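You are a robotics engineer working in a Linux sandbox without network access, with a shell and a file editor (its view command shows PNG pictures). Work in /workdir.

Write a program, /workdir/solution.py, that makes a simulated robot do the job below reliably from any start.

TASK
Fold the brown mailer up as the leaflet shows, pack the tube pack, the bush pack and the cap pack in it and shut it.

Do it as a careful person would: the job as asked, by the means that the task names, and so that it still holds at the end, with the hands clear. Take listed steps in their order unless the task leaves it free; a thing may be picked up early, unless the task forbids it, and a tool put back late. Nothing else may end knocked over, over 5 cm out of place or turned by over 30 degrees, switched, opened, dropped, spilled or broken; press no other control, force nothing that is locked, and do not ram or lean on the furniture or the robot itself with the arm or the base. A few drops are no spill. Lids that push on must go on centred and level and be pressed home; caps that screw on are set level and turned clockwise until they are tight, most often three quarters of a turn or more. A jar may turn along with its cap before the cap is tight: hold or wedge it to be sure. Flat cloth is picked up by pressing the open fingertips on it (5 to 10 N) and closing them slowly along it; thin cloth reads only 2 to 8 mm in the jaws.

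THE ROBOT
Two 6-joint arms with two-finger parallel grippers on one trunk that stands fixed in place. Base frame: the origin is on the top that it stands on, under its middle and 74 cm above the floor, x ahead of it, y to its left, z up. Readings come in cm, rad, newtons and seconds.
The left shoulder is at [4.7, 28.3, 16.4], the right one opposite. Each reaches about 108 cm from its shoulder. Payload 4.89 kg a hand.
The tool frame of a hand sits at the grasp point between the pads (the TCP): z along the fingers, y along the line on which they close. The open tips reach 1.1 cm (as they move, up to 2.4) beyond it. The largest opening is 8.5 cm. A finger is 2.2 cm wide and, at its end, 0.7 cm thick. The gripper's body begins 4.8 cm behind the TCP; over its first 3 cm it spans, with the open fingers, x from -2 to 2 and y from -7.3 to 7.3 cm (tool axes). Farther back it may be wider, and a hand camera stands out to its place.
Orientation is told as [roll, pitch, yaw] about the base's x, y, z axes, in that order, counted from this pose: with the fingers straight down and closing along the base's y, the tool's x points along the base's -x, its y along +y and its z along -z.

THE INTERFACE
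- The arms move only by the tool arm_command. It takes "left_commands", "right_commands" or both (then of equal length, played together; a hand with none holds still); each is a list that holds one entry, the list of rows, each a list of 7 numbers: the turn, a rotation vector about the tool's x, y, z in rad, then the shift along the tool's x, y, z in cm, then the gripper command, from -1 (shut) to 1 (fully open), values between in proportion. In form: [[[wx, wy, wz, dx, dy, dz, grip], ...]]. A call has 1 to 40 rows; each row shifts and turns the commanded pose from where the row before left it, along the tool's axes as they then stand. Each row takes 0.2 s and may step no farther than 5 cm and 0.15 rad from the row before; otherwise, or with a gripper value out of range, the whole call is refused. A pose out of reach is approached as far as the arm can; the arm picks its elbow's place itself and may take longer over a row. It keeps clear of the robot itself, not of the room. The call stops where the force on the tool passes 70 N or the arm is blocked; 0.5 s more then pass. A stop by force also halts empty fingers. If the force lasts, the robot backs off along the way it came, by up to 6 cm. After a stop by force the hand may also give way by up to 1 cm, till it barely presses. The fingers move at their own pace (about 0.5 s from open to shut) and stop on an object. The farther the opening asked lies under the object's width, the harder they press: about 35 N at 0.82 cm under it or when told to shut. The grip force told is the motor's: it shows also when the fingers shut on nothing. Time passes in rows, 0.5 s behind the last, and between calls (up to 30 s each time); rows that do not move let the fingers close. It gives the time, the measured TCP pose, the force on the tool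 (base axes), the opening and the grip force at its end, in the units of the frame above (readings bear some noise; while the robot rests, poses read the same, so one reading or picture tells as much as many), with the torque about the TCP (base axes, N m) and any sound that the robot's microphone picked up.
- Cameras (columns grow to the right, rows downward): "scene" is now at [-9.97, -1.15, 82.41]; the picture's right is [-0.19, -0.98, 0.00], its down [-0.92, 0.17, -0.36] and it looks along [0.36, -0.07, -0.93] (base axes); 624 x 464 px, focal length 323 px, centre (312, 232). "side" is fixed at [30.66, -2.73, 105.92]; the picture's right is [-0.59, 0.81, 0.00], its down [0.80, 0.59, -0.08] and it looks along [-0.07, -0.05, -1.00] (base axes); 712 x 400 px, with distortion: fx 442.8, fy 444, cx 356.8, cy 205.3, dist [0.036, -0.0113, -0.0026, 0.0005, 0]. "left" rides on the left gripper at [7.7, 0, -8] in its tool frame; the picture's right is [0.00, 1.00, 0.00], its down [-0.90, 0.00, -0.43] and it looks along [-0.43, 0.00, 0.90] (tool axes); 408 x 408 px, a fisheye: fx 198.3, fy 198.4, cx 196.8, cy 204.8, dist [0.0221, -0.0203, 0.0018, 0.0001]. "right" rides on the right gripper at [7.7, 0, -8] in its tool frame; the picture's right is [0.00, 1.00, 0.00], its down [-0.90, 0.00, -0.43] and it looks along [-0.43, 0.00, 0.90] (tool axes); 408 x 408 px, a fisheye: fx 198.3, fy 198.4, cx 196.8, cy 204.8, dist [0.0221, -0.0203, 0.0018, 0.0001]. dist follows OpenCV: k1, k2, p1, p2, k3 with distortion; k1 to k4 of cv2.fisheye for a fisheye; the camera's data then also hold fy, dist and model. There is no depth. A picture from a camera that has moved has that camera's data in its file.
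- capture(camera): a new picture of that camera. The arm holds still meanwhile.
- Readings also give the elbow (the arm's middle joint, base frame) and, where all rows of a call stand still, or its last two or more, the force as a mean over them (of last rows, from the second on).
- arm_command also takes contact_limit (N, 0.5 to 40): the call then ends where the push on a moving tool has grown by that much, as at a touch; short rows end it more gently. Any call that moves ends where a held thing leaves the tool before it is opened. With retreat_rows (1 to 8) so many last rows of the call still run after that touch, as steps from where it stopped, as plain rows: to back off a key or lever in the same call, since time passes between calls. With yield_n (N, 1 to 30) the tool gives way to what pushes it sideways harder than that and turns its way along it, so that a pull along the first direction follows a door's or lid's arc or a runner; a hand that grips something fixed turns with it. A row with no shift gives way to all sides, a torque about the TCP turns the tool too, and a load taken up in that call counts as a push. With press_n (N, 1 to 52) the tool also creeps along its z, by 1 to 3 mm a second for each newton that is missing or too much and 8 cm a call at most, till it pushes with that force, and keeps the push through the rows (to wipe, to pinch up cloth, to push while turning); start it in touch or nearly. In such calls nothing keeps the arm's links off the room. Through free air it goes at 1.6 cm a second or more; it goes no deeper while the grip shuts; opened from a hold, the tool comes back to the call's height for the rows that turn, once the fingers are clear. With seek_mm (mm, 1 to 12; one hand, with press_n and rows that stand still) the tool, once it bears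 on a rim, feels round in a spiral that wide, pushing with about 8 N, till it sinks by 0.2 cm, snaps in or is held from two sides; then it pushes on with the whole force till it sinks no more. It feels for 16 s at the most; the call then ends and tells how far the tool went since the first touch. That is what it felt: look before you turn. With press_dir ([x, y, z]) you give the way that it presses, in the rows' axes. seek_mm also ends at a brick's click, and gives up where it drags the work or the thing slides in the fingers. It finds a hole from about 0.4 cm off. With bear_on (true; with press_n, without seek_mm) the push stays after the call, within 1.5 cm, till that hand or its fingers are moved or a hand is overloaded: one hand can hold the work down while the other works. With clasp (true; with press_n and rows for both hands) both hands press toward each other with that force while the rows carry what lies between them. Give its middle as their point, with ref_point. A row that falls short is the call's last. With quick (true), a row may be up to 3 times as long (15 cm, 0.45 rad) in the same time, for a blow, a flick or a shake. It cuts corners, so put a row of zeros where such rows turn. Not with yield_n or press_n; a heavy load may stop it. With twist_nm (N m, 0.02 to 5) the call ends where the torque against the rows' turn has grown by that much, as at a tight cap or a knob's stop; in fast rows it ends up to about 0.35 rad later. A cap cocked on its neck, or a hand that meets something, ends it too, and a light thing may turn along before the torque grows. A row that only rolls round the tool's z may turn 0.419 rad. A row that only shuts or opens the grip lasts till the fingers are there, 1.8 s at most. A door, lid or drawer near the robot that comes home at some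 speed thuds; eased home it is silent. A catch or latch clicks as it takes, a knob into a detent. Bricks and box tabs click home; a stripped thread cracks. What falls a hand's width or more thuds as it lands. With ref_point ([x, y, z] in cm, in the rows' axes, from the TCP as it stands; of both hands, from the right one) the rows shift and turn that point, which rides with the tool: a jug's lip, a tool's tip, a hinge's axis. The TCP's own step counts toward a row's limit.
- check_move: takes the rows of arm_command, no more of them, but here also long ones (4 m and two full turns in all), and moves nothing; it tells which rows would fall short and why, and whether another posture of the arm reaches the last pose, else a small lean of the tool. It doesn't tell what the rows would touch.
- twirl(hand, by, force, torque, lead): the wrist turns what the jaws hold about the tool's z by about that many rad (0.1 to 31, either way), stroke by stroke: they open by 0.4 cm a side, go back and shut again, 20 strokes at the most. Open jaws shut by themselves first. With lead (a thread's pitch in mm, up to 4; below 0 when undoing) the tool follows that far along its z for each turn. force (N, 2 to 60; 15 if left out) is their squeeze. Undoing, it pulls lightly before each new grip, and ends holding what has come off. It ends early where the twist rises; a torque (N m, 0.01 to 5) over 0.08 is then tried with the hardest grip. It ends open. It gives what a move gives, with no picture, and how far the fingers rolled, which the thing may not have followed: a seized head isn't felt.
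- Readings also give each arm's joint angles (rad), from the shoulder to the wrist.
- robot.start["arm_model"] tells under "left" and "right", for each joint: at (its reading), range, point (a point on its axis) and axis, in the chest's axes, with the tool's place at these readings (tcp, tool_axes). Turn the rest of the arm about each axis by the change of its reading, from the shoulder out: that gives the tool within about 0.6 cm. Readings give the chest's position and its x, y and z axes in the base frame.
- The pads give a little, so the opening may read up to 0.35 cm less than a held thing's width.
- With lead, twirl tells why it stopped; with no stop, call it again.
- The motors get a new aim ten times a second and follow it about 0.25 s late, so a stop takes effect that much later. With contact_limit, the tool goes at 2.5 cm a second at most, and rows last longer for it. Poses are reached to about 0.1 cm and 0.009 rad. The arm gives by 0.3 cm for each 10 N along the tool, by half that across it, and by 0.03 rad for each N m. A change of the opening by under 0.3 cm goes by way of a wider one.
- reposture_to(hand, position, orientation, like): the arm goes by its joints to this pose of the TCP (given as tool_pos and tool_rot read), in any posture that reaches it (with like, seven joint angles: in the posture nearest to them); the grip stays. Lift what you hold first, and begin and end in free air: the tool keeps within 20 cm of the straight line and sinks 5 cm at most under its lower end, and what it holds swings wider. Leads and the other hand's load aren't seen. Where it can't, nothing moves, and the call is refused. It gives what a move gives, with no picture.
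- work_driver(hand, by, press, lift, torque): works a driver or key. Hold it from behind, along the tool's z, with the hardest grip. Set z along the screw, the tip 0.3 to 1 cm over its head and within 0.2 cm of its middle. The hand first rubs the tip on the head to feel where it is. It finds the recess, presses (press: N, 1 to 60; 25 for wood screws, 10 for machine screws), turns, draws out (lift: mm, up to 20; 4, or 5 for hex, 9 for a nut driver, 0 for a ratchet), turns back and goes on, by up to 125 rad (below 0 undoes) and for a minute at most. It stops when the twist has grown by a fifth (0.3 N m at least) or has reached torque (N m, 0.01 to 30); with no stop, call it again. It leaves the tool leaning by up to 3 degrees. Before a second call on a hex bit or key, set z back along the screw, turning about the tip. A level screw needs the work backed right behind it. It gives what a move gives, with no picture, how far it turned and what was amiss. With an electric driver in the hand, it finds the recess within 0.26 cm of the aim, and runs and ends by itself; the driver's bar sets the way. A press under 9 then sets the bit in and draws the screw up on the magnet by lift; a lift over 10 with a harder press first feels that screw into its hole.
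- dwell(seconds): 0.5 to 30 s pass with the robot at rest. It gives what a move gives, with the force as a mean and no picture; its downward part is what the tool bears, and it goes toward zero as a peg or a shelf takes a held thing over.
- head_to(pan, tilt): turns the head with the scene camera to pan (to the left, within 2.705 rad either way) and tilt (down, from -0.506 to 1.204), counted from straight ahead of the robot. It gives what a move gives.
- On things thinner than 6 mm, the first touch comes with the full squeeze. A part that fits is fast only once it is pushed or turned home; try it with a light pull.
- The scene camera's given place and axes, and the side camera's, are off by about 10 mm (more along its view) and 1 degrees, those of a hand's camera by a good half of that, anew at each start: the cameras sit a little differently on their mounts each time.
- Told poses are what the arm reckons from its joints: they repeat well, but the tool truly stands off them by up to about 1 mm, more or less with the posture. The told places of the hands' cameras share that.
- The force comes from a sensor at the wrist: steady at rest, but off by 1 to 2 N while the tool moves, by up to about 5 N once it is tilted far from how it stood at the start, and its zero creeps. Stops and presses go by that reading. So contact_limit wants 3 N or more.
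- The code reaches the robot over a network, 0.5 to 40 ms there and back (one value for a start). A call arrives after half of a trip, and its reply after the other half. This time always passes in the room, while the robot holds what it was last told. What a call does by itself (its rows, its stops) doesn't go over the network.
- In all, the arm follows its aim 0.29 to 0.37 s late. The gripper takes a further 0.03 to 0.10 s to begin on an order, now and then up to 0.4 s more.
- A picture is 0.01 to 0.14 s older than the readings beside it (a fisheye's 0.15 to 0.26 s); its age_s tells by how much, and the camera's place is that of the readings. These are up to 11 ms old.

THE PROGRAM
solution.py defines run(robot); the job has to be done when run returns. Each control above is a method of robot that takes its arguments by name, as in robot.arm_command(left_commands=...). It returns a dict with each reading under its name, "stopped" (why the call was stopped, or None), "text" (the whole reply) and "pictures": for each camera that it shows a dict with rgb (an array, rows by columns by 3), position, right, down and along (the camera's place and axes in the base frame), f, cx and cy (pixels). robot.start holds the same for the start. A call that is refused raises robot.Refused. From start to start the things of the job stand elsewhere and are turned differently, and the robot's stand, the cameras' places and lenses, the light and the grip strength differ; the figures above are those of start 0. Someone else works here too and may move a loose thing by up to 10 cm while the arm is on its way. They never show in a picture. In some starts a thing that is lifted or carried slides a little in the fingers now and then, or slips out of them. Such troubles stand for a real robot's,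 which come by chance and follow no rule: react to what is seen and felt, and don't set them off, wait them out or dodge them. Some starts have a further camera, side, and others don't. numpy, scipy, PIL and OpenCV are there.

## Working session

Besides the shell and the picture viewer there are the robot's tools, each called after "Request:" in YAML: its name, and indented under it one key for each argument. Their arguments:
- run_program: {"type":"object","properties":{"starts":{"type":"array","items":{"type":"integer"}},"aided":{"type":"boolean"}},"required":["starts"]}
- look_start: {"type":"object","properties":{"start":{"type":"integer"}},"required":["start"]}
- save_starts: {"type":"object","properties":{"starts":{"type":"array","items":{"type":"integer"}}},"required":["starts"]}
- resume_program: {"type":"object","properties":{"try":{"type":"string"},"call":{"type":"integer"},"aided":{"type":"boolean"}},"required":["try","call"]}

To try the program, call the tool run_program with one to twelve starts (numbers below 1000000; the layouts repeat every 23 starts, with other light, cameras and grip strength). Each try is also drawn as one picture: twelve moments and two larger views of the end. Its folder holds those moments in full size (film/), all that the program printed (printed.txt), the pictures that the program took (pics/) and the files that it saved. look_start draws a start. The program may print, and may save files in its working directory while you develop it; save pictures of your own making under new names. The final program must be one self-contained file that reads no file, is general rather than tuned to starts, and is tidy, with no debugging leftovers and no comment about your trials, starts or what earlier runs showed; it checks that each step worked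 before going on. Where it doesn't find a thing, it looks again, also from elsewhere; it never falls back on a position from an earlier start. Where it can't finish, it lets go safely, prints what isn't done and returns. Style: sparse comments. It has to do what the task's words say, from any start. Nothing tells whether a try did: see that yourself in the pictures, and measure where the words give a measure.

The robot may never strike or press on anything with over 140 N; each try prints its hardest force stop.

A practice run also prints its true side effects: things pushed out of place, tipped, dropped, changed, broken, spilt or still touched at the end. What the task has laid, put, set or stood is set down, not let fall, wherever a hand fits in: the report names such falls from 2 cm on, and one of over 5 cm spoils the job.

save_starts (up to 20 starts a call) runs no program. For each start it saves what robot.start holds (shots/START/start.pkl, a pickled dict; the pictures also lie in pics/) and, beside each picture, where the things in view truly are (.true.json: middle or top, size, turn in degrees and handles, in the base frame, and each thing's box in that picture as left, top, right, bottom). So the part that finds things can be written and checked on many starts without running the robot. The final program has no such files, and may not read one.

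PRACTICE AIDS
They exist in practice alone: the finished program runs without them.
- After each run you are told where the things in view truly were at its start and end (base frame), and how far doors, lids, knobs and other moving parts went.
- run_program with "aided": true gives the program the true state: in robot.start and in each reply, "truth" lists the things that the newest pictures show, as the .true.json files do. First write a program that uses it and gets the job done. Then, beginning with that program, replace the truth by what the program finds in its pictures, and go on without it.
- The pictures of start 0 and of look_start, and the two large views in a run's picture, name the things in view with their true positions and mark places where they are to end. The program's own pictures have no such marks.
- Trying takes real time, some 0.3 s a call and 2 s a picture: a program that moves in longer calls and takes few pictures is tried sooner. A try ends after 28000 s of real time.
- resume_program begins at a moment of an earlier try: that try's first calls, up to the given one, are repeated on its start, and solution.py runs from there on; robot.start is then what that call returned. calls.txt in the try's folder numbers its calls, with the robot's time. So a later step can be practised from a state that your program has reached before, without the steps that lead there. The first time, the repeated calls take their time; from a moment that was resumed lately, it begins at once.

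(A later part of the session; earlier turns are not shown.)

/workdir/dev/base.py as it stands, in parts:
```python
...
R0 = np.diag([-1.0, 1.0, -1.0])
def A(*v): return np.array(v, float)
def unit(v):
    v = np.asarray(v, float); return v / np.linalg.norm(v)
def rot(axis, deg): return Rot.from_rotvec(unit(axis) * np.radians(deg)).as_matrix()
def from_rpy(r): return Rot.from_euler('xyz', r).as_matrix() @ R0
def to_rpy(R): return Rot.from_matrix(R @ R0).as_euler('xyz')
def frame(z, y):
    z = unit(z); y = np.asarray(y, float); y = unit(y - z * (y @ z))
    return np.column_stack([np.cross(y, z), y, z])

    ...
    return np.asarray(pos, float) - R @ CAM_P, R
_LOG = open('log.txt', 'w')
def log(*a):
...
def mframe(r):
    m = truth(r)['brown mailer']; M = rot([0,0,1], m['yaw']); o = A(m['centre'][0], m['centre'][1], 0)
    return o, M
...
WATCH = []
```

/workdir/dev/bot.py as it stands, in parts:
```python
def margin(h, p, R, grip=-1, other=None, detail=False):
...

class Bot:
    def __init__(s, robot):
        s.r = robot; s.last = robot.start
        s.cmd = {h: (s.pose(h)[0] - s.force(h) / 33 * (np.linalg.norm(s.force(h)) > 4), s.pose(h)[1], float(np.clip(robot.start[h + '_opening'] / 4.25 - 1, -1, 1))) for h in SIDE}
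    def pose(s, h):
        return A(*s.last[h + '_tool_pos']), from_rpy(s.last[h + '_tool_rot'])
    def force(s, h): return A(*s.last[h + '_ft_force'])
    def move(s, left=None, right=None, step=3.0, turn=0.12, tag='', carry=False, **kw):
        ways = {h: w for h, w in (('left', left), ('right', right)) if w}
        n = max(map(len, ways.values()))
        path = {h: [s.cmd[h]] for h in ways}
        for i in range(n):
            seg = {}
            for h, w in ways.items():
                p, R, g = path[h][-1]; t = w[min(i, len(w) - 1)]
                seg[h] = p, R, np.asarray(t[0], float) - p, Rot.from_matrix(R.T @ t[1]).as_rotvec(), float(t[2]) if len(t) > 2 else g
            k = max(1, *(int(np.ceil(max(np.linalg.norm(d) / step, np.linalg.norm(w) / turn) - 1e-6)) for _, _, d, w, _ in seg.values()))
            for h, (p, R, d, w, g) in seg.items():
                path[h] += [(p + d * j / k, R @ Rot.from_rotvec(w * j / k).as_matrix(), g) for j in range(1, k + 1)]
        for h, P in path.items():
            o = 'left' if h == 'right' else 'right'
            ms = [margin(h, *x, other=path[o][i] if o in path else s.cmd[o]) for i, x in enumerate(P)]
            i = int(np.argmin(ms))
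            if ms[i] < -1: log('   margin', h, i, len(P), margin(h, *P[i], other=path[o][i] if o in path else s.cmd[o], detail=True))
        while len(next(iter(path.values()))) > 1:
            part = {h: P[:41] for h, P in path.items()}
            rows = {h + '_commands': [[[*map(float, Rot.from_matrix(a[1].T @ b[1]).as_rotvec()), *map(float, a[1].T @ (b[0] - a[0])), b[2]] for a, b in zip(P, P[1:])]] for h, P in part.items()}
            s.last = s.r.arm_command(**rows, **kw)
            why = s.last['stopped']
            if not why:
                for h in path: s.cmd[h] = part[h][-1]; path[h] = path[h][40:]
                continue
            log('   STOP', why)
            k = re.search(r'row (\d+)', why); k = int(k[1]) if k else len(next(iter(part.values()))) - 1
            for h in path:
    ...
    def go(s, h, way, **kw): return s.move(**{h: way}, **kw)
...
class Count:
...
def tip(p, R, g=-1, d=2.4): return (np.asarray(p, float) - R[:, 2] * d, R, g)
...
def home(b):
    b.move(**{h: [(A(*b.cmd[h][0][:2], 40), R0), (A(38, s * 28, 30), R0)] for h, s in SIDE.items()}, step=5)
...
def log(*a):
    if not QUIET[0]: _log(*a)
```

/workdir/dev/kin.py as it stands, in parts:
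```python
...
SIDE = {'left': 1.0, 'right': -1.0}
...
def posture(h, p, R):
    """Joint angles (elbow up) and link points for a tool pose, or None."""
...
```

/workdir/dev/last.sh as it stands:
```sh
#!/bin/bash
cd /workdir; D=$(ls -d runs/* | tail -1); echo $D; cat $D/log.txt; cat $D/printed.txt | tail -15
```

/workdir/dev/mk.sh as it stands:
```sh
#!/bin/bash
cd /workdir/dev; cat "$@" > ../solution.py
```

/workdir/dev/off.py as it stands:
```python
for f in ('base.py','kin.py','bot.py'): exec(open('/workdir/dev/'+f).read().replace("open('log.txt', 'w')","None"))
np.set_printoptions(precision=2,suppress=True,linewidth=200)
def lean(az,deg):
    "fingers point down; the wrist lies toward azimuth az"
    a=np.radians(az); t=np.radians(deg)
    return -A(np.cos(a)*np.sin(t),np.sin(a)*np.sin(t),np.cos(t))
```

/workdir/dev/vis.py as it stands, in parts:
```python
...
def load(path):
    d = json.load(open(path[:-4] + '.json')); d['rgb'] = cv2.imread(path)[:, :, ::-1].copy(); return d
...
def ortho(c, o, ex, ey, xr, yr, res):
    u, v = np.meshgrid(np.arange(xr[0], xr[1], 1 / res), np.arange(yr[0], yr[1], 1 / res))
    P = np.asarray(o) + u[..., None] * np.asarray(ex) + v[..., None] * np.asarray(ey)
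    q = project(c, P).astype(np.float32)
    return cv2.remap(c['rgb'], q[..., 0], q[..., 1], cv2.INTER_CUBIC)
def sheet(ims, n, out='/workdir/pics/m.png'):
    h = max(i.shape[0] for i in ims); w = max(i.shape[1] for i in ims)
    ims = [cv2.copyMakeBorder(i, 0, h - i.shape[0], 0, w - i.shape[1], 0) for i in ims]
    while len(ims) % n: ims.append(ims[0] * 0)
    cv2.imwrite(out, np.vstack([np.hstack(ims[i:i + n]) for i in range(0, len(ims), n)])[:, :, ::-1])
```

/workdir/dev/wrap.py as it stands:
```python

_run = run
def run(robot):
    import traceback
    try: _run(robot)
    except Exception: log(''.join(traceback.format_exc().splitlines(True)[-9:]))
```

```bash
cd /workdir/dev; ./last.sh | cut -c1-200
```

```text
runs/023_start22
#1  l e[-0.06  0.08  0.03] z3.62 op0.00 r e[ 0.02 -0.05  0.02] z2.92 op0.00 FL 0.4 0.0 0.3 FR -0.1 0.4 0.0  [24.1, 2.2, 0.2] y97.0 t0 FW=21 ?
#2  l e[-0.04  0.08  0.75] z2.74 op0.00 SHORT r1 FL -3.9 4.4 23.6 FR -0.6 0.4 0.0  [24.1, 2.2, 0.2] y97.0 t0 FW=21 ?
#3 to 105 r e[ 0.06 -0.04  0.  ] z7.42 op0.00 FL -5.4 3.8 23.7 FR 3.3 0.7 -1.0  [23.9, 2.2, 0.2] y96.0 t0 FW=105 ?
#4 rel r e[-0.01 -0.07  0.01] z4.80 op0.00 FL -5.6 3.7 23.6 FR -0.7 -0.3 0.3  [23.9, 2.2, 0.2] y96.0 t0 FW=53 ?
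#5 to 120 r e[-0.02 -0.01  0.04] z7.00 op0.00 FL -5.2 3.7 23.7 FR 3.9 0.5 0.3  [23.9, 2.2, 0.2] y96.0 t0 FW=118 ?
#6 rel r e[ 0.   -0.01  0.  ] z5.38 op0.00 FL -5.0 3.4 23.6 FR -0.4 0.8 0.0  [23.9, 2.2, 0.2] y96.0 t0 FW=60 ?
#7 to 140 r e[0.05 0.   0.19] z6.07 op0.00 FL -5.0 3.1 23.7 FR 2.8 1.3 3.1  [23.9, 2.1, 0.2] y96.0 t0 FW=135 lFE=-1 rFE=-1 ?
#8 rel r e[ 0.01 -0.07  0.01] z6.04 op0.00 FL -5.0 3.3 23.5 FR -0.3 0.7 0.3  [23.9, 2.1, 0.2] y96.0 t0 FW=70 lFE=-1 rFE=-1 ?
#9 to 160 r e[0.22 0.04 0.69] z5.09 op0.00 SHORT r0 FL -4.7 2.8 23.5 FR 4.6 0.2 16.4  [23.9, 2.1, 0.2] y96.0 t0 FW=147 lFE=-28 rFE=-28 ?
#10 rel r e[ 0.01 -0.05  0.  ] z6.51 op0.00 FL -5.0 2.7 23.2 FR 0.1 0.0 0.2  [23.9, 2.1, 0.2] y96.0 t0 FW=78 lFE=-11 rFE=-11 ?
#11 to 175 r e[0.09 0.03 0.92] z4.06 op0.00 SHORT r0 FL -4.4 2.8 23.0 FR -1.1 -3.0 27.2  [23.9, 2.1, 0.2] y96.0 t0 FW=161 lFE=-77 rFE=-77 ?
#12 inside r e[-0.04 -0.01 -0.04] z7.36 op0.00 FL -4.5 2.7 23.3 FR -0.3 0.7 0.0  [23.9, 2.1, 0.2] y96.0 t0 FW=86 lFE=-37 rFE=-37 ?
#13 open 70 r e[-0.13 -0.04  0.22] z7.52 op0.00 FL 2.3 2.6 25.4 FR -7.6 -2.0 9.0  [24.2, 2.1, 0.5] y97.0 t3 FW=66 BW=3 lFE=-34 rFE=-35 ?
#14 rel r e[-0.01 -0.03 -0.04] z7.30 op0.00 FL 4.2 1.9 22.0 FR 0.2 0.3 -0.1  [24.2, 2.1, 0.2] y97.0 t0 FW=80 lFE=-33 rFE=-34 ?
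#15 open 45 r e[-0.01 -0.03 -0.02] z6.17 op0.00 FL 7.5 2.3 21.2 FR -1.2 0.7 -0.1  [24.4, 2.1, 0.2] y97.0 t0 FW=49 lFE=-6 rFE=-6 ?
#16 rel r e[ 0.02 -0.03 -0.04] z7.30 op0.00 FL 7.4 2.2 21.5 FR 0.4 0.3 -0.1  [24.4, 2.1, 0.2] y97.0 t0 FW=70 lFE=-14 rFE=-14 ?
#17 open 20 r e[ 0.02 -0.05 -0.01] z4.39 op0.00 FL 6.9 1.8 21.0 FR -0.9 0.4 1.8  [24.4, 2.1, 0.2] y97.0 t0 FW=23 lFE=-2 rFE=-2 ?
#18 rel r e[-0.05 -0.01 -0.09] z7.25 op0.00 FL 6.6 1.7 21.6 FR 0.5 -0.1 -0.4  [24.4, 2.1, 0.2] y97.0 t0 FW=54 lFE=-7 rFE=-7 ?
#19 open 2 r e[-0.02 -0.01  0.06] z2.93 op0.00 FL 6.4 1.7 21.4 FR 0.6 0.4 2.3  [24.4, 2.1, 0.2] y97.0 t0 FW=3 ?
#20 rel r e[-0.04 -0.02 -0.06] z7.28 op0.00 FL 6.0 1.7 21.4 FR 0.1 0.3 -0.6  [24.4, 2.1, 0.2] y97.0 t0 FW=33 lFE=-3 rFE=-3 ?
```

```bash
cd /workdir/dev; cat > t_reach.py <<'EOF'
exec(open('/workdir/dev/off.py').read())
print('min lean needed (left arm, tip z=0); . = vertical ok, # = none <=45')
ys=list(range(-20,41,3)); print('    ',' '.join('%3d'%y for y in ys))
for x in range(24,-7,-2):
    row=[]
    for y in ys:
        res='  #'
        for l in (0,10,20,30,45):
            ok=any(margin('left',*tip(A(x,y,0),frame(lean(az,l),rot([0,0,1],ro)@A(0,1,0.001))))>=0 for az in (range(0,360,45) if l else [0]) for ro in (10,100,190,280))
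            if ok: res='  .' if l==0 else '%3d'%l; break
        row.append(res)
    print('%4d'%x,' '.join(row))
EOF
python3 t_reach.py; cat > t_tab.py <<'EOF'
exec(open('/workdir/dev/vis.py').read())
ims=[]
for i in range(23):
    c=load(f'/workdir/shots/{i}/pics/000_scene.png')
    im=ortho(c,[0,0,0],[0,-1,0],[-1,0,0],(-65,65),(-60,20),2.4)
    for x in (30,40,50): cv2.line(im,(0,int((60-x)*2.4)),(400,int((60-x)*2.4)),(255,0,0),1)
    cv2.putText(im,str(i),(5,15),0,0.6,(255,255,0),2); ims.append(im)
sheet(ims,5)
EOF
python3 t_tab.py
```

```text
min lean needed (left arm, tip z=0); . = vertical ok, # = none <=45
     -20 -17 -14 -11  -8  -5  -2   1   4   7  10  13  16  19  22  25  28  31  34  37  40
  24   .   .   .   .   .   .   .   .   .   .   .   .   .   .   .  10  10  10  20  20  20
  22   .   .   .   .   .   .   .   .   .   .   .   .   .   .   .  10  10  20  20  20  20
  20   .   .   .   .   .   .   .   .   .   .   .   .   .   .  10  10  20  20  20  30  30
  18   .   .   .   .   .   .   .   .   .   .   .   .   .   .  10  10  20  20  30  30  30
  16   .   .   .   .   .   .   .   .   .   .   .   .   .  10  10  20  20  30  30  30  45
  14   .   .   .   .   .   .   .   .   .   .   .   .   .  10  10  20  20  30  30  45   #
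  12   .   .   .   .   .   .  10   .   .   .   .   .   .  10  10  20  30  30  45   #   #
  10   .   .   .   .   .  10  20  10  10   .   .   .   .  10  10  20  30  30  45   #   #
   8   .   .   .   .   .  10  30  30  20  10   .   .   .  10  20  20  30  30   #   #   #
   6   .   .   .  10  10  20  45  45  30  10   .   .   .  10  20  20  30  30   #   #   #
   4   .   .  10  10  10  20   #   #   #  10   .   .   .  10  10  20  30  30   #   #   #
   2   .   .  10  10  20   #   #   #   #  10   .   .   .  10  10  20  30  30  45   #   #
   0   .  10  10  20  20   #   #   #   #  10   .   .   .  10  10  20  30  30  45   #   #
  -2   .  10  10  20  20   #   #   #   #  10   .   .   .  10  10  20  20  30  30  45   #
  -4   .  10  10  20  30  30   #   #   #  10   .   .   .  10  10  20  20  30  30  30  45
  -6   .  10  10  20  30  30  45   #  20  10   .   .   .   .  10  10  20  20  30  30  30
```

View /workdir/pics/m.png

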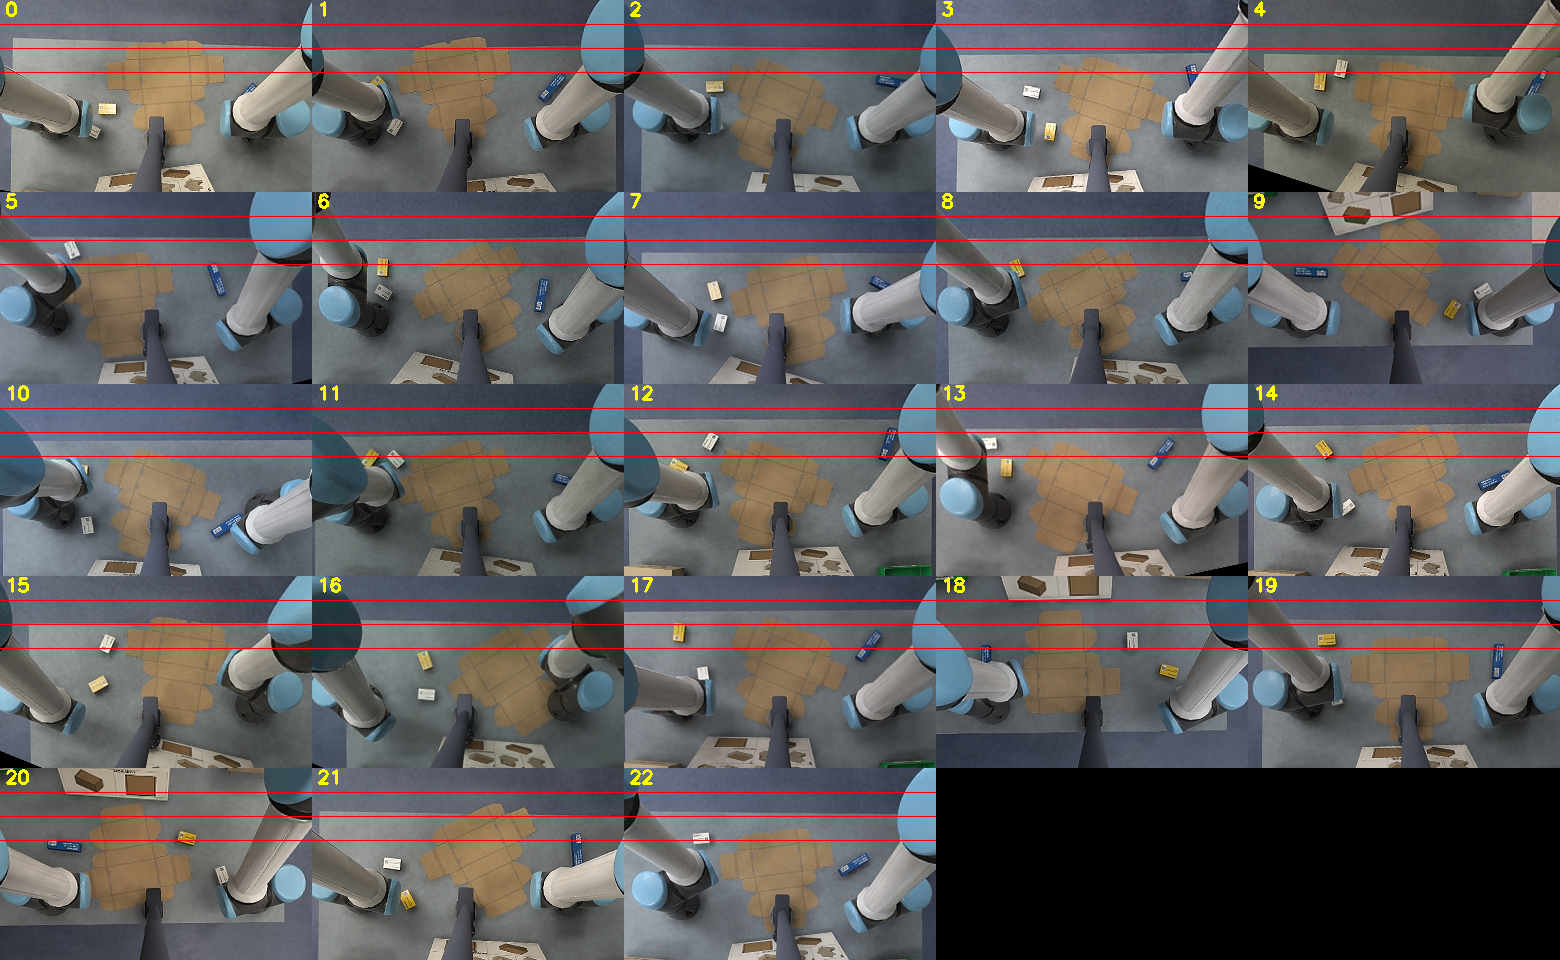

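```bash
cd /workdir/dev; cat > e1.py <<'EOF'
def run(robot):
    b = Bot(Count(robot))
    o, M = mframe(robot.start)
    home(b)
    R = frame([0,0,-1],[-1,0,0]) if margin('left',A(22,0,3),frame([0,0,-1],[-1,0,0]))>margin('left',A(22,0,3),frame([0,0,-1],[1,0,0])) else frame([0,0,-1],[1,0,0])
    p = A(17,-1,0)
    b.go('left',[tip(p+A(0,0,10),R),tip(p+A(0,0,1),R)])
    for z,st in ((0.15,0.5),(-0.1,0.5),(-0.5,0.5),(0.1,0.15),(0.1,2)):
        b.go('left',[tip(p+A(0,0,z),R)]*2,step=0.3,tag='press')
        p = p+A(2.5,0,0)
        b.go('left',[tip(p+A(0,0,z),R)],step=st,tag='drag')
    b.go('left',[tip(p+A(0,0,3),R)])
    o, M = mframe(b.last); p=o.copy()
    b.go('left',[tip(p+A(0,0,3),R,1,1.1),tip(p+A(0,0,1),R,1,1.1),tip(p+A(0,0,1),R,1,1.1)])
    b.go('left',[tip(p+A(0,0,0.05),R,1,1.1)]*2,step=0.3,tag='press')
    R=rot([0,0,1],20)@R
    b.go('left',[tip(p+A(0,0,0.05),R,1,1.1)],turn=0.03,tag='turn')
    p = p+A(0,3,0)
    b.go('left',[tip(p+A(0,0,0.05),R,1,1.1)],step=0.5,tag='drag')
    b.go('left',[tip(p+A(0,0,5),R,1,1.1)])
EOF
./mk.sh base.py kin.py bot.py e1.py wrap.py
```

```text
(no output)
```

Request:
run_program:
  starts: [10]
  aided: true

```text
start 10: the program ran to its end; ended at 33 s after 18 calls; force stops 0; side effects: none; picture: runs/024_start10/film.png
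truly, at the start (base frame, cm): brown mailer middle [15.6, -1.0, 0.2], turned 70.0 degrees; tube pack middle [0.4, -27.2, 0.9], turned 123.0 degrees; brown mailer inside top [15.2, -0.9, 0.3], turned 70.0 degrees; bush pack middle [20.8, 31.3, 0.9], turned -6.0 degrees; cap pack middle [0.2, 29.1, 0.9], turned 9.0 degrees; brown mailer right front ear middle [28.4, 7.7, 0.2], turned to -0.0 degrees (shut 90.0, open 0.0); brown mailer front wall middle [24.2, -4.2, 0.2], turned to 0.0 degrees (shut 90.0, open 0.0); brown mailer right outer wall middle [20.3, 11.7, 0.2], turned to -0.0 degrees (shut 90.0, open 0.0); brown mailer right wall top middle [21.6, 15.1, 0.2], turned to 0.0 degrees (shut 90.0, open 0.0); brown mailer right inner wall middle [22.8, 18.4, 0.2], turned to 0.0 degrees (shut 90.0, open 0.0); brown mailer left front ear middle [19.7, -16.0, 0.2], turned to -0.0 degrees (shut 90.0, open 0.0); brown mailer right back ear middle [11.5, 14.0, 0.2], turned to 0.0 degrees (shut 90.0, open 0.0)
truly, at the end (base frame, cm): brown mailer middle [21.0, 0.1, 0.2], turned 70.0 degrees; tube pack middle [0.4, -27.2, 0.9], turned 123.0 degrees; brown mailer inside top [20.6, 0.3, 0.3], turned 70.0 degrees; bush pack middle [20.8, 31.3, 0.9], turned -6.0 degrees; cap pack middle [0.2, 29.1, 0.9], turned 9.0 degrees; brown mailer back wall middle [12.4, 3.2, 0.2], turned to -0.0 degrees (shut 90.0, open 0.0); brown mailer front wall middle [29.6, -3.0, 0.2], turned to 0.1 degrees (shut 90.0, open 0.0); brown mailer right outer wall middle [25.6, 12.9, 0.2], turned to 0.0 degrees (shut 90.0, open 0.0); brown mailer right back ear middle [16.8, 15.1, 0.2], turned to 0.1 degrees (shut 90.0, open 0.0); brown mailer left outer wall middle [16.4, -12.7, 0.2], turned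 to 0.0 degrees (shut 90.0, open 0.0); brown mailer right front ear middle [33.8, 8.9, 0.2], turned to 0.1 degrees (shut 90.0, open 0.0); brown mailer right wall top middle [26.9, 16.3, 0.2], turned to -0.0 degrees (shut 90.0, open 0.0); brown mailer left back ear middle [8.3, -8.7, 0.2], turned to 0.0 degrees (shut 90.0, open 0.0); brown mailer left front ear middle [25.2, -14.8, 0.2], turned to 0.1 degrees (shut 90.0, open 0.0); brown mailer lid middle [4.0, 6.3, 0.2], turned to 0.0 degrees (shut 90.0, open 0.0); brown mailer left wall top middle [15.2, -16.0, 0.2], turned to 0.0 degrees (shut 90.0, open 0.0)
truly, parts that move: brown mailer right front ear turns from 90 (shut) to 0 (open) degrees: -0 at the start, -0 to 0.1 on the way, 0.1 at the end; brown mailer front wall turns from 90 (shut) to 0 (open) degrees: 0 at the start, 0 to 0.2 on the way, 0.1 at the end; brown mailer right outer wall turns from 90 (shut) to 0 (open) degrees: -0 at the start, -0 to 0.1 on the way, 0 at the end; brown mailer right wall top turns from 90 (shut) to 0 (open) degrees: 0 at the start, 0 to 0 on the way, -0 at the end; brown mailer right inner wall turns from 90 (shut) to 0 (open) degrees: 0 at the start, 0 to 0 on the way, -0 at the end; brown mailer left front ear turns from 90 (shut) to 0 (open) degrees: -0 at the start, -0 to 0.1 on the way, 0.1 at the end; brown mailer right back ear turns from 90 (shut) to 0 (open) degrees: 0 at the start, 0 to 0.1 on the way, 0.1 at the end; brown mailer left wall top turns from 90 (shut) to 0 (open) degrees: 0 at the start, 0 to 0 on the way, 0 at the end
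```

```bash
cd /workdir/dev; ./last.sh | cut -c1-200
```

```text
runs/024_start10
#1  l e[-0.01 -0.05  0.  ] z30.00 op8.53 r e[-0.01  0.01 -0.08] z29.92 op8.53 FL 0.8 -0.1 0.5 FR 0.8 0.1 -0.3  [15.6, -1.0, 0.2] y70.0 t0  ?
#2  l e[-0.06  0.04 -0.  ] z3.40 op0.00 FL -0.1 0.0 0.1 FR 1.2 -0.2 0.5  [15.6, -1.0, 0.2] y70.0 t0  ?
#3 press l e[0.04 0.03 0.11] z2.66 op0.00 FL -0.3 1.2 3.7 FR 1.2 0.0 0.0  [15.6, -1.0, 0.2] y70.0 t0  ?
#4 drag l e[0.02 0.   0.13] z2.68 op0.00 FL -1.8 -0.4 3.1 FR 1.1 0.2 0.4  [16.0, -1.1, 0.2] y70.0 t0  ?
#5 press l e[0.02 0.   0.36] z2.66 op0.00 FL -3.2 2.4 11.7 FR 0.8 -0.1 0.3  [16.0, -1.1, 0.2] y70.0 t0  ?
#6 drag l e[-0.02 -0.01  0.34] z2.64 op0.00 FL -5.7 1.3 13.6 FR 0.9 0.3 0.3  [17.1, -1.3, 0.2] y70.0 t0  ?
#7 press l e[-0.02 -0.02  0.72] z2.62 op0.00 SHORT r0 FL -4.5 4.2 22.1 FR 0.5 0.1 0.3  [17.1, -1.3, 0.2] y70.0 t0  ?
#8 drag l e[-0.17 -0.08  0.73] z2.63 op0.00 SHORT r0 FL -10.7 0.3 24.6 FR 0.6 0.4 -0.1  [18.7, -1.5, 0.2] y69.0 t0  ?
#9 press l e[-0.05 -0.01  0.15] z2.65 op0.00 FL -3.1 0.3 9.2 FR 0.6 0.5 -0.4  [18.8, -1.5, 0.2] y69.0 t0  ?
#10 drag l e[-0.04  0.02  0.17] z2.67 op0.00 FL -3.8 1.3 8.3 FR 0.9 0.6 -0.2  [20.1, -1.7, 0.2] y69.0 t0  ?
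#11 press l e[-0.03  0.02  0.17] z2.67 op0.00 FL -3.6 1.2 8.1 FR 0.9 0.5 -0.2  [20.1, -1.7, 0.2] y69.0 t0  ?
#12 drag l e[-0.04 -0.03  0.15] z2.65 op0.00 FL -3.3 0.6 8.1 FR 0.7 -0.3 -0.2  [21.1, -1.8, 0.2] y69.0 t0  ?
#13  l e[0.04 0.05 0.  ] z5.40 op0.00 FL 0.2 0.0 -0.2 FR 0.4 0.3 0.1  [21.1, -1.8, 0.2] y69.0 t0  ?
#14  l e[0.05 0.05 0.  ] z2.10 op8.53 FL 0.3 -0.4 0.5 FR 0.2 -0.1 0.7  [21.1, -1.8, 0.2] y69.0 t0  ?
#15 press l e[0.06 0.04 0.2 ] z1.35 op8.53 FL -0.2 0.4 5.4 FR 0.3 -0.3 0.1  [21.1, -1.8, 0.2] y69.0 t0  ?
#16 turn l e[ 0.09 -0.07  0.21] z1.36 op8.57 FL 0.7 0.6 5.4 FR 0.9 -0.1 0.1  [21.1, -1.8, 0.2] y69.0 t0  ?
#17 drag l e[ 0.08 -0.07  0.19] z1.34 op8.57 FL 0.7 -2.3 5.7 FR 0.5 -0.1 0.1  [21.0, 0.1, 0.2] y70.0 t0  ?
#18  l e[0.03 0.02 0.02] z6.12 op8.53 FL 0.2 -0.1 -0.3 FR 1.1 -0.2 0.3  [21.0, 0.1, 0.2] y70.0 t0  ?
```

```bash
cd /workdir/dev; cat > e1.py <<'EOF'
def run(robot):
    b = Bot(Count(robot)); WATCH[:] = ['FW']
    o, M = mframe(robot.start)
    W = lambda *p: o + M @ A(*p)
    U,V,K = M.T
    home(b)
    RL = frame(M @ lean(40,12),-V)
    H = lambda z: tip(W(-3,3,z),RL)
    RX = frame(-K,-U)
    b.move([H(10),H(1.0)],[tip(W(-4,-11,8),RX),tip(W(-4,-11,1),RX)])
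    b.move([H(-1.0)]*2,[tip(W(-4,-11,0),RX)]*2,step=0.3)
    zt = b.pose('right')[0][2]-2.4-0.3
    for name,R,g,off in (('x',RX,-1,A(1.1,0,2.4)*A(-1,1,1)),('pad',frame(M@lean(270,6),V),1,A(0,-4.25,1.1)),('back',frame(-K,V),-1,A(0,0.65,2.4))):
      for N in (7,13):
        T = lambda v,z: (W(-4,v,z+zt)-R@off,R,g)
        if N==7: b.go('right',[(b.cmd['right'][0]+A(0,0,2),b.cmd['right'][1]),T(-13.2,2),T(-13.2,0.7)],turn=0.145)
        b.go('right',[T(-13.2,-0.03),T(-12.4+N/30,-0.03),T(-12.4+N/30,-0.03)],step=0.25,tag=name)
        P = lambda a: T(-5.9-(6.5-N/30)*np.cos(np.radians(a)),6.5*np.sin(np.radians(a)))
        b.go('right',[P(2),P(4),P(6)],tag='6')
        b.go('right',[P(8),P(10),P(12)],tag='12')
        b.go('right',[T(-13.2,1.5),T(-13.2,0.7)],tag='off')
    b.go('left',[H(5)])
EOF
./mk.sh base.py kin.py bot.py e1.py wrap.py; cat > fake.py <<'EOF'
import sys,pickle
src=open('/workdir/solution.py').read().replace("open('log.txt', 'w')","sys.stdout")
exec(src)
class Fake:
    class Refused(Exception): pass
    def __init__(s,n):
        s.start=pickle.load(open(f'/workdir/shots/{n}/start.pkl','rb')); s.t=0
        import json,glob
        T={}
        for f in glob.glob(f'/workdir/shots/{n}/pics/*.true.json'):
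            for t in json.load(open(f))['things']: T[t['name']]=t
        s.start['truth']=list(T.values()); s.r=dict(s.start)
        s.P={h:[A(*s.r[h+'_tool_pos']),from_rpy(s.r[h+'_tool_rot'])] for h in SIDE}
    def arm_command(s,**k):
        n=0
        for h in SIDE:
            for row in k.get(h+'_commands',[[]])[0]:
                p,R=s.P[h]; assert np.linalg.norm(row[3:6])<=5.001 and (np.linalg.norm(row[:3])<=0.1501 or np.linalg.norm(row[:2])<1e-6 and abs(row[2])<0.419),row
                s.P[h]=[p+R@A(*row[3:6]),R@Rot.from_rotvec(row[:3]).as_matrix()]; s.r[h+'_opening']=(row[6]+1)*4.25
            n=max(n,len(k.get(h+'_commands',[[]])[0]))
            s.r[h+'_tool_pos']=list(s.P[h][0]); s.r[h+'_tool_rot']=list(to_rpy(s.P[h][1]))
        s.t+=n*0.2+0.5; s.r['text']=''; s.r['stopped']=None; s.r['clock']=s.t
        return dict(s.r)
    def dwell(s,seconds): s.t+=seconds; return dict(s.r)
_l=_log
def _log(*a):
    if not str(a[0]).startswith('#') or len(sys.argv)>2: _l(*a)
    else: _log.last=a[:2]
    if str(a[0]).startswith('   margin'): _l('      after',*[str(x)[:30] for x in getattr(_log,'last',[])])
FAKE=True
for n in sys.argv[1].split(','):
    f=Fake(int(n)); run(f); print('start',n,'time',round(f.t))
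EOF
python3 fake.py 22
```

```text
   margin right 22 30 {'lim': -2.1, 'sing': 25.4, 'wrist': 20.2, 'hand': 33.7, 'fore': 9.5, 'post': 19.6, 'table': 17.9, 'other': 6.3}
      after #1  l e[0. 0. 0.] z30.00 op8.50 r
start 22 time 50
```

```bash
cd /workdir/dev; python3 - <<'EOF'
s=open('bot.py').read()
old=s[s.index("        for i in range(n):\n            seg"):s.index("        for h, P in path.items():\n            o =")]
new='''        for i in range(n):
            seg = {}
            for h, w in ways.items():
                t = w[min(i, len(w) - 1)]
                seg[h] = Leg(h, path[h][-1], (*t, path[h][-1][2])[:3])
            k = max(l.rows(step, turn) for l in seg.values())
            for h, l in seg.items(): path[h] += [l.at(j / k) for j in range(1, k + 1)]
'''
s=s.replace(old,new)
s=s.replace("class Bot:",'''class Leg:
    """Straight piece of a tool path; it rolls the way round that keeps the last joint in its range."""
    def __init__(s, h, a, b):
        s.a, s.b, s.d = a, b, np.asarray(b[0], float) - a[0]
        Q = a[1].T @ b[1]; n = np.cross([0, 0, 1], Q[:, 2])
        s.swing = n / (np.linalg.norm(n) + 1e-12) * np.arccos(np.clip(Q[2, 2], -1, 1))
        Q = Rot.from_rotvec(-s.swing).as_matrix() @ Q
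        s.roll = np.arctan2(Q[1, 0], Q[0, 0])
        if abs(s.roll) > 0.3:
            q = [posture(h, *s.at(f)[:2]) for f in np.linspace(0, 1, 7)]
            if all(q) and np.abs(np.diff([x[0][5] for x in q])).max() > 3: s.roll -= np.copysign(2 * np.pi, s.roll)
    def at(s, f):
        R = Rot.from_rotvec(s.swing * f) * Rot.from_rotvec([0, 0, s.roll * f])
        return s.a[0] + s.d * f, s.a[1] @ R.as_matrix(), float(s.b[2])
    def rows(s, step, turn):
        return max(1, int(np.ceil(max(np.linalg.norm(s.d) / step, np.hypot(np.linalg.norm(s.swing), s.roll) / turn) - 1e-6)))

class Bot:''')
open('bot.py','w').write(s)
EOF
./mk.sh base.py kin.py bot.py e1.py wrap.py;python3 fake.py 22
```

```text
start 22 time 50
```

Request:
run_program:
  starts: [22]
  aided: true

```text
start 22: the program ran to its end; ended at 55 s after 31 calls; force stops 0; side effects: none; picture: runs/025_start22/film.png
truly, at the start (base frame, cm): brown mailer middle [24.3, 2.3, 0.2], turned 98.0 degrees; tube pack middle [22.5, -30.3, 0.9], turned 122.0 degrees; brown mailer inside top [23.9, 2.2, 0.3], turned 98.0 degrees; bush pack middle [19.7, 36.3, 0.9], turned 66.0 degrees; cap pack middle [32.7, 33.8, 0.9], turned -84.0 degrees; brown mailer left front ear middle [35.0, -8.9, 0.2], turned to -0.0 degrees (shut 90.0, open 0.0); brown mailer front wall middle [33.3, 3.6, 0.2], turned to 0.0 degrees (shut 90.0, open 0.0); brown mailer left outer wall middle [26.2, -11.2, 0.2], turned to -0.0 degrees (shut 90.0, open 0.0)
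truly, at the end (base frame, cm): brown mailer middle [24.3, 2.2, 0.2], turned 98.0 degrees; tube pack middle [22.5, -30.3, 0.9], turned 122.0 degrees; brown mailer inside top [23.9, 2.2, 0.3], turned 98.0 degrees; bush pack middle [19.7, 36.3, 0.9], turned 66.0 degrees; cap pack middle [32.7, 33.8, 0.9], turned -84.0 degrees; brown mailer front wall middle [33.3, 3.5, 0.2], turned to -0.0 degrees (shut 90.0, open 0.0); brown mailer back wall middle [15.2, 1.0, 0.2], turned to 0.0 degrees (shut 90.0, open 0.0); brown mailer left front ear middle [35.0, -9.0, 0.2], turned to 0.0 degrees (shut 90.0, open 0.0); brown mailer left back ear middle [17.1, -11.5, 0.2], turned to 0.0 degrees (shut 90.0, open 0.0); brown mailer left outer wall middle [26.2, -11.2, 0.2], turned to 0.0 degrees (shut 90.0, open 0.0); brown mailer lid middle [6.3, -0.3, 0.2], turned to -0.0 degrees (shut 90.0, open 0.0); brown mailer left wall top middle [26.7, -14.8, 0.2], turned to -0.0 degrees (shut 90.0, open 0.0); brown mailer right front ear middle [31.5, 16.0, 0.2], turned to -0.0 degrees (shut 90.0, open 0.0); brown mailer right back ear middle [13.6, 13.5, 0.2], turned to 0.0 degrees (shut 90.0, open 0.0); brown mailer right outer wall middle [22.4, 15.7, 0.2], turned to 0.0 degrees (shut 90.0, open 0.0); brown mailer left lid wing middle [7.9, -11.8, 0.2], turned to 0.0 degrees (shut 90.0, open 0.0)
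truly, parts that move: brown mailer left front ear turns from 90 (shut) to 0 (open) degrees: -0 at the start, -0 to -0 on the way, 0 at the end; brown mailer front wall turns from 90 (shut) to 0 (open) degrees: 0 at the start, 0 to 12.5 on the way, -0 at the end; brown mailer left outer wall turns from 90 (shut) to 0 (open) degrees: -0 at the start, -0 to -0 on the way, 0 at the end; brown mailer right front ear turns from 90 (shut) to 0 (open) degrees: -0 at the start, -0 to -0 on the way, -0 at the end; brown mailer left inner wall turns from 90 (shut) to 0 (open) degrees: 0 at the start, 0 to 0 on the way, 0 at the end; brown mailer left wall top turns from 90 (shut) to 0 (open) degrees: 0 at the start, 0 to 0 on the way, -0 at the end; brown mailer right inner wall turns from 90 (shut) to 0 (open) degrees: 0 at the start, 0 to 0 on the way, 0 at the end; brown mailer right wall top turns from 90 (shut) to 0 (open) degrees: 0 at the start, 0 to 0 on the way, 0 at the end
```

```bash
cd /workdir/dev; ./last.sh | cut -c1-200
```

```text
runs/025_start22
#1  l e[-0.04 -0.04 -0.01] z29.99 op8.51 r e[-0.07  0.01 -0.05] z29.95 op8.51 FL 0.2 0.2 -0.1 FR -0.2 0.7 0.2  [24.3, 2.3, 0.2] y98.0 t0  ?
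#2  l e[ 0.   -0.02 -0.01] z3.34 op0.00 r e[-0.01  0.05  0.02] z3.42 op0.00 FL 0.1 0.3 0.6 FR -0.5 0.3 -0.6  [24.3, 2.3, 0.2] y98.0 t0  ?
#3  l e[ 0.01 -0.03  1.43] z2.78 op0.00 SHORT r1 r e[0.05 0.04 0.32] z2.72 op0.00 FL -4.8 7.8 40.5 FR -2.4 -1.4 7.8  [24.3, 2.3, 0.2] y98.0 t0  ?
#4  r e[0.04 0.02 0.04] z3.16 op0.00 FL -4.9 8.0 40.5 FR 0.4 0.6 0.5  [24.3, 2.3, 0.2] y98.0 t0  ?
#5 x r e[0.21 0.07 0.14] z2.53 op0.00 FL -4.9 7.9 40.0 FR 6.0 0.3 -0.3  [24.3, 2.3, 0.2] y98.0 t0  ?
#6 6 r e[0.21 0.07 0.07] z3.17 op0.00 FL -4.6 7.9 40.4 FR 5.8 0.9 -1.7  [24.3, 2.3, 0.2] y98.0 t0 FW=6 ?
#7 12 r e[0.2  0.04 0.04] z3.81 op0.00 FL -4.7 7.7 40.3 FR 7.4 1.6 -2.5  [24.3, 2.3, 0.2] y98.0 t0 FW=11 ?
#8 off r e[ 0.01 -0.04  0.06] z3.18 op0.00 FL -4.5 7.4 40.1 FR -0.3 0.0 -0.5  [24.3, 2.3, 0.2] y98.0 t0  ?
#9 x r e[0.37 0.09 0.23] z2.62 op0.00 FL -4.8 7.6 40.1 FR 11.2 2.4 -0.3  [24.3, 2.3, 0.2] y98.0 t0 FW=1 ?
#10 6 r e[0.36 0.1  0.14] z3.24 op0.00 FL -4.6 7.4 40.1 FR 10.0 3.0 -1.4  [24.3, 2.3, 0.2] y98.0 t0 FW=7 ?
#11 12 r e[0.37 0.09 0.13] z3.90 op0.00 FL -4.7 7.0 39.9 FR 10.0 3.2 -2.4  [24.3, 2.3, 0.2] y98.0 t0 FW=12 ?
#12 off r e[-0.03 -0.01  0.08] z3.20 op0.00 FL -5.0 7.2 40.2 FR 0.4 0.2 0.4  [24.3, 2.3, 0.2] y98.0 t0  ?
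#13  r e[0.03 0.05 0.06] z2.32 op8.51 FL -4.9 7.2 40.1 FR 0.0 0.3 0.1  [24.3, 2.3, 0.2] y98.0 t0  ?
#14 pad r e[0.14 0.05 0.14] z1.67 op8.51 FL -4.8 7.1 40.0 FR 4.8 1.1 -0.8  [24.3, 2.3, 0.2] y98.0 t0 FW=1 ?
#15 6 r e[0.12 0.06 0.09] z2.33 op8.51 FL -4.9 6.9 39.8 FR 5.7 0.0 -1.7  [24.3, 2.3, 0.2] y98.0 t0 FW=6 ?
#16 12 r e[0.02 0.03 0.02] z2.93 op8.51 FL -5.9 8.0 39.7 FR 0.7 -1.6 -1.5  [24.3, 2.3, 0.2] y98.0 t0  ?
#17 off r e[0.03 0.02 0.09] z2.35 op8.51 FL -5.2 6.9 39.7 FR 0.1 0.4 -0.2  [24.3, 2.3, 0.2] y98.0 t0  ?
#18 pad r e[0.3  0.09 0.16] z1.69 op8.58 FL -4.8 6.6 39.8 FR 11.0 1.9 -0.9  [24.3, 2.2, 0.2] y98.0 t0 FW=1 ?
#19 6 r e[0.33 0.09 0.12] z2.36 op8.58 FL -5.3 6.4 39.6 FR 8.3 2.5 -1.3  [24.3, 2.2, 0.2] y98.0 t0 FW=7 ?
#20 12 r e[0.3  0.05 0.05] z2.96 op8.51 FL -6.0 7.7 39.7 FR 10.0 0.4 -4.0  [24.3, 2.2, 0.2] y98.0 t0 FW=12 ?
#21 off r e[ 0.03 -0.03  0.08] z2.34 op8.51 FL -4.9 5.9 39.7 FR -0.1 -0.2 -0.2  [24.3, 2.2, 0.2] y98.0 t0  ?
#22  r e[-0.05  0.01  0.09] z3.21 op0.00 FL -4.9 5.9 39.4 FR -0.4 0.2 0.5  [24.3, 2.2, 0.2] y98.0 t0  ?
#23 back r e[0.06 0.01 0.24] z2.63 op0.00 FL -4.8 6.1 39.7 FR 2.2 0.6 2.7  [24.3, 2.2, 0.2] y98.0 t0  ?
#24 6 r e[-0.02  0.    0.06] z3.16 op0.00 FL -4.8 6.2 39.8 FR 0.2 0.2 -1.0  [24.3, 2.2, 0.2] y98.0 t0  ?
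#25 12 r e[-0.02  0.01  0.06] z3.83 op0.00 FL -4.8 5.9 39.7 FR -0.6 0.6 -0.7  [24.3, 2.2, 0.2] y98.0 t0  ?
#26 off r e[0.01 0.01 0.15] z3.27 op0.00 FL -4.8 5.8 39.5 FR -0.1 0.4 -0.4  [24.3, 2.2, 0.2] y98.0 t0  ?
#27 back r e[0.08 0.04 0.27] z2.66 op0.00 FL -4.8 6.0 39.8 FR 2.2 -0.3 4.2  [24.3, 2.2, 0.2] y98.0 t0  ?
#28 6 r e[-0.04  0.01  0.12] z3.22 op0.00 FL -4.8 6.0 39.6 FR -0.4 0.3 0.0  [24.3, 2.2, 0.2] y98.0 t0  ?
#29 12 r e[-0.06  0.04  0.07] z3.84 op0.00 FL -4.8 5.8 39.6 FR 0.2 0.1 0.0  [24.3, 2.2, 0.2] y98.0 t0  ?
#30 off r e[-0.07 -0.04  0.13] z3.25 op0.00 FL -4.6 5.9 39.4 FR 0.1 -0.1 0.1  [24.3, 2.2, 0.2] y98.0 t0  ?
#31  l e[-0.06  0.02 -0.07] z7.28 op0.00 FL 0.2 0.7 -0.3 FR -0.1 0.2 -0.4  [24.3, 2.2, 0.2] y98.0 t0  ?
```

```bash
cd /workdir/dev; cat > job.py <<'EOF'

# ---------------------------------------------------------------- the job
from itertools import product
UP = A(0, 0, 1)
def cs(deg): return np.cos(np.radians(deg)), np.sin(np.radians(deg))
def other(h): return 'left' if h == 'right' else 'right'
def tip_len(g): return float(np.interp(g, [-1, -0.5, 0, 0.5, 1], [2.4, 2.33, 2.1, 1.7, 1.1]))
def jaws(cm): return float(np.clip(cm / 4.25 - 1, -1, 1))

class Job:
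    def __init__(s, robot):
        s.b = Bot(robot); s.see()
    def see(s):
        s.o, s.M = mframe(s.b.last)
    def at(s, u, v, z, cam, az=0, lean=0, g=-1, m=1):
        """Pose with the fingertips at a point of the mailer's frame; m = -1 mirrors it across the mailer."""
        if m < 0: u, cam, az = -u, 180 - cam, 180 - az
        c, n = cs(az)
        R = s.M @ rot([-n, c, 0], lean) @ rot(UP, cam) @ np.diag([1.0, -1, -1])
        return s.o + s.M @ A(u, v, z) - R[:, 2] * tip_len(g), R, g
    def local(s, h):
        p, R = s.b.pose(h)
        return s.M.T @ (p + R[:, 2] * tip_len(s.b.cmd[h][2]) - s.o)
    def hand(s, m): return 'left' if m * s.M[1, 0] > 0 else 'right'
    def over(s, h, t, z):
        p, R, g = s.b.cmd[h]
        return [(A(*p[:2], max(z, p[2])), R, g), (A(*t[0][:2], max(z, t[0][2])), t[1], t[2]), t]
    def rest(s, h): return A(36, 27 * SIDE[h], 26), R0, 1

    def edge_lift(s, h, T, edge, r, top, push, z0):
        """T(d, z): finger pose with its flat side d from the hinge."""
        b = s.b; d = edge - 0.3
        b.go(h, [T(edge + 0.8, z0 + 0.6)])
        b.go(h, [T(edge + 0.8, z0), T(d, z0), T(d, z0)], step=0.3, tag='edge')
        n = unit(T(1, 0)[0] - T(0, 0)[0])
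        for _ in range(3):
            f = b.force(h) @ n
            if f > 0.7 * push: break
            d -= (push - f) / 30 if f > 2 else 0.45
            b.go(h, [T(d, z0)] * 2, step=0.3, tag='edge')
        r = d
        arc = lambda a: T((r - 0.002 * a) * cs(a)[0] + 0.2 * cs(a)[1], z0 + (r - 0.008 * a) * cs(a)[1])
        b.go(h, [arc(a) for a in (*np.arange(2, 20, 3), *np.arange(20, top, 6), top)], tag='lift')
        return arc

    def front_first(s):
        b = s.b
        def plan(w, u, v, cam, az, lean):
            H = lambda z: s.at(u, v, z, cam, az, lean)
            T = lambda d, z: s.at(u, -7 - d, z, 270)
            return min(min(margin(other(w), *H(0), other=T(*x)), margin(w, *T(*x))) for x in ((7, 0), (0.5, 5.5))), w, H, T
        _, w, H, T = max((plan(w, u, v, cam, az, lean) for w, u, v, cam, (az, lean) in product(SIDE, (-6, -3.5, 3.5, 6), (0, 3), (0, 180), ((0, 0), (20, 12), (160, 12)))), key=lambda x: min(x[0], 4))
        h = other(w); log('plan', w, _)
        b.move(**{h: s.over(h, H(1.2), 14), w: s.over(w, T(4.3, 1.2), 14)}, step=5, turn=0.145)
        b.move(**{h: [H(-0.9)] * 2, w: [T(4.3, 0)] * 2}, step=0.3, tag='hold')
        z0 = s.local(w)[2] - 0.37
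        b.go(w, [T(4.3, 0.8)])
        s.edge_lift(w, T, 6.5, 6.5, 88, 11, z0)
        b.move(**{w: [T(3, 5.5), T(7.5, 5.5), T(7.5, 8)], h: [H(-0.9), H(-0.9), H(8)]}, tag='off')
        return w

    def drag(s, w):
        b = s.b; h = other(w); s.see()
        o, M = s.o, s.M; cam = 0 if s.hand(1) == w else 180
        G = lambda v, z, g: (s.at(0, v, z + 0, cam, g=g)[0] * A(1, 1, 0) + UP * z, s.at(0, v, z, cam)[1], g)
        b.move(**{w: [G(-12, 11, 1), G(-8.3, 9, 1), G(-8.3, 3, 1)], h: s.over(h, s.rest(h), 20)}, turn=0.145)
        b.go(w, [G(-8, 3, 0.3), G(-7, 3, -0.3), G(-5.9, 3, -1), G(-5.9, 3, -1), G(-5.9, 3, -1)], step=0.6, tag='pinch')
        s.o = A(27, o[1], 0); a = G(-5.9, 3, -1)
        s.o, s.M = A(27, 0, 0), rot(UP, 90)
        b.go(w, [a, G(-5.9, 3, -1)], step=1.5, turn=0.06, tag='drag')
        b.go(w, [G(-7.5, 3, 0.3), G(-8.3, 3, 1), G(-8.3, 3, 1), G(-8.3, 10, 1)], step=2, tag='let go')
        s.see()

    def front_set(s, top=137, wait=(5, 5, 10)):
        b = s.b; w, h = s.hand(-1), s.hand(1)
        H = lambda z: s.at(5, 3, z, 0, 0, 8)
        def Q(a):
            c, n = cs(a)
            if a < 90: return s.at(-7, -6.6 - 6.4 * c - 0.15 * n, max(0.5, 6.5 * n - 1.8), 180)
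            return s.at(-7, -6.4 - 5 * c - 0.15 * n, 0.15 + 5 * n - 0.15 * c, 180)
        b.move(**{h: s.over(h, H(1.2), 14), w: s.over(w, Q(15), 12)}, step=5, turn=0.145)
        b.go(h, [H(-0.4)] * 2, step=0.3)
        for t in wait:
            b.go(w, [Q(a) for a in np.arange(40, top, 10)] + [Q(top + 4)] * 2, tag='over')
            b.r.dwell(seconds=t)
            b.go(w, [Q(a) for a in np.arange(top, 49, -12)] + [Q(50)] * 2, tag='back')
        b.move(**{w: [s.at(-7, -12, 10, 180)], h: [H(10)]})

    def back_wall(s, wait=(0, 10)):
        b = s.b; w, h = s.hand(1), s.hand(-1); s.see()
        H = lambda z: s.at(8.5, 2, z, 180, 270, 25)
        T = lambda d, z: s.at(12.3, 7 + d, z, 90)
        b.move(**{h: s.over(h, H(1.2), 14), w: s.over(w, T(14, 1.2), 18)}, step=5, turn=0.145)
        b.move(**{h: [H(-0.5)] * 2, w: [T(14, 0)] * 2}, step=0.3, tag='hold')
        z0 = s.local(w)[2] - 0.37
        b.go(w, [T(14, 0.8)])
        arc = s.edge_lift(w, T, 16.5, 16.5, 30, 7, z0)
        b.go(w, [arc(a) for a in range(35, 61, 5)], tag='60')
        b.go(w, [arc(a) for a in range(65, 96, 5)], tag='95')
        b.go(w, [T(17.5 * cs(a)[0], 15 * cs(a)[1]) for a in range(85, 29, -8)], tag='back')
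        H2 = lambda z: s.at(-20, 0, z, 180, g=0.7)
        b.go(h, [H(10), H2(12), H2(1.2)], step=5, turn=0.145)
        b.go(h, [H2(-0.6)] * 2, step=0.3)
        Q = lambda a: T(16.5 * cs(a)[0] + 0.2, 15 * cs(a)[1]) if a < 90 else T(15 * cs(a)[0] + 0.15, 15 * cs(a)[1] + 0.3)
        for t in wait:
            b.go(w, [Q(a) for a in range(45, 151, 7)] + [Q(150)], tag='over')
            if t: b.r.dwell(seconds=t)
            b.go(w, [Q(a) for a in range(143, 49, -7)], tag='back')
        b.go(h, [s.at(-20, 0, 10, 180, g=1)])
EOF
cat > e1.py <<'EOF'
def run(robot):
    j = Job(Count(robot)); WATCH[:] = ['FW','BW']
    home(j.b)
    w = j.front_first(); j.drag(w); j.front_set(); j.back_wall()
EOF
./mk.sh base.py kin.py bot.py job.py e1.py wrap.py;python3 fake.py 22
```

```text
plan right 3.3682342150770124
start 22 time 128
```

```bash
cd /workdir/dev; python3 - <<'EOF'
s=open('job.py').read()
s=s.replace("        s.o, s.M = mframe(s.b.last)\n","        if not (hasattr(s, 'o') and 'FAKE' in globals()): s.o, s.M = mframe(s.b.last)\n")
s=s.replace("(s.at(0, v, z + 0, cam, g=g)[0] * A(1, 1, 0) + UP * z, s.at(0, v, z, cam)[1], g)","s.at(3 if cam == 0 else -3, v, z - tip_len(g), cam, g=g)")
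open('job.py','w').write(s)
EOF
./mk.sh base.py kin.py bot.py job.py e1.py wrap.py;python3 fake.py 22,10,16,5,13
```

```text
plan right 3.3682342150770124
start 22 time 128
plan right 3.368234215077008
start 10 time 129
plan left 3.3682342150770097
start 16 time 130
plan left 3.368234215077006
start 5 time 130
plan right 3.3682342150770097
start 13 time 130
```

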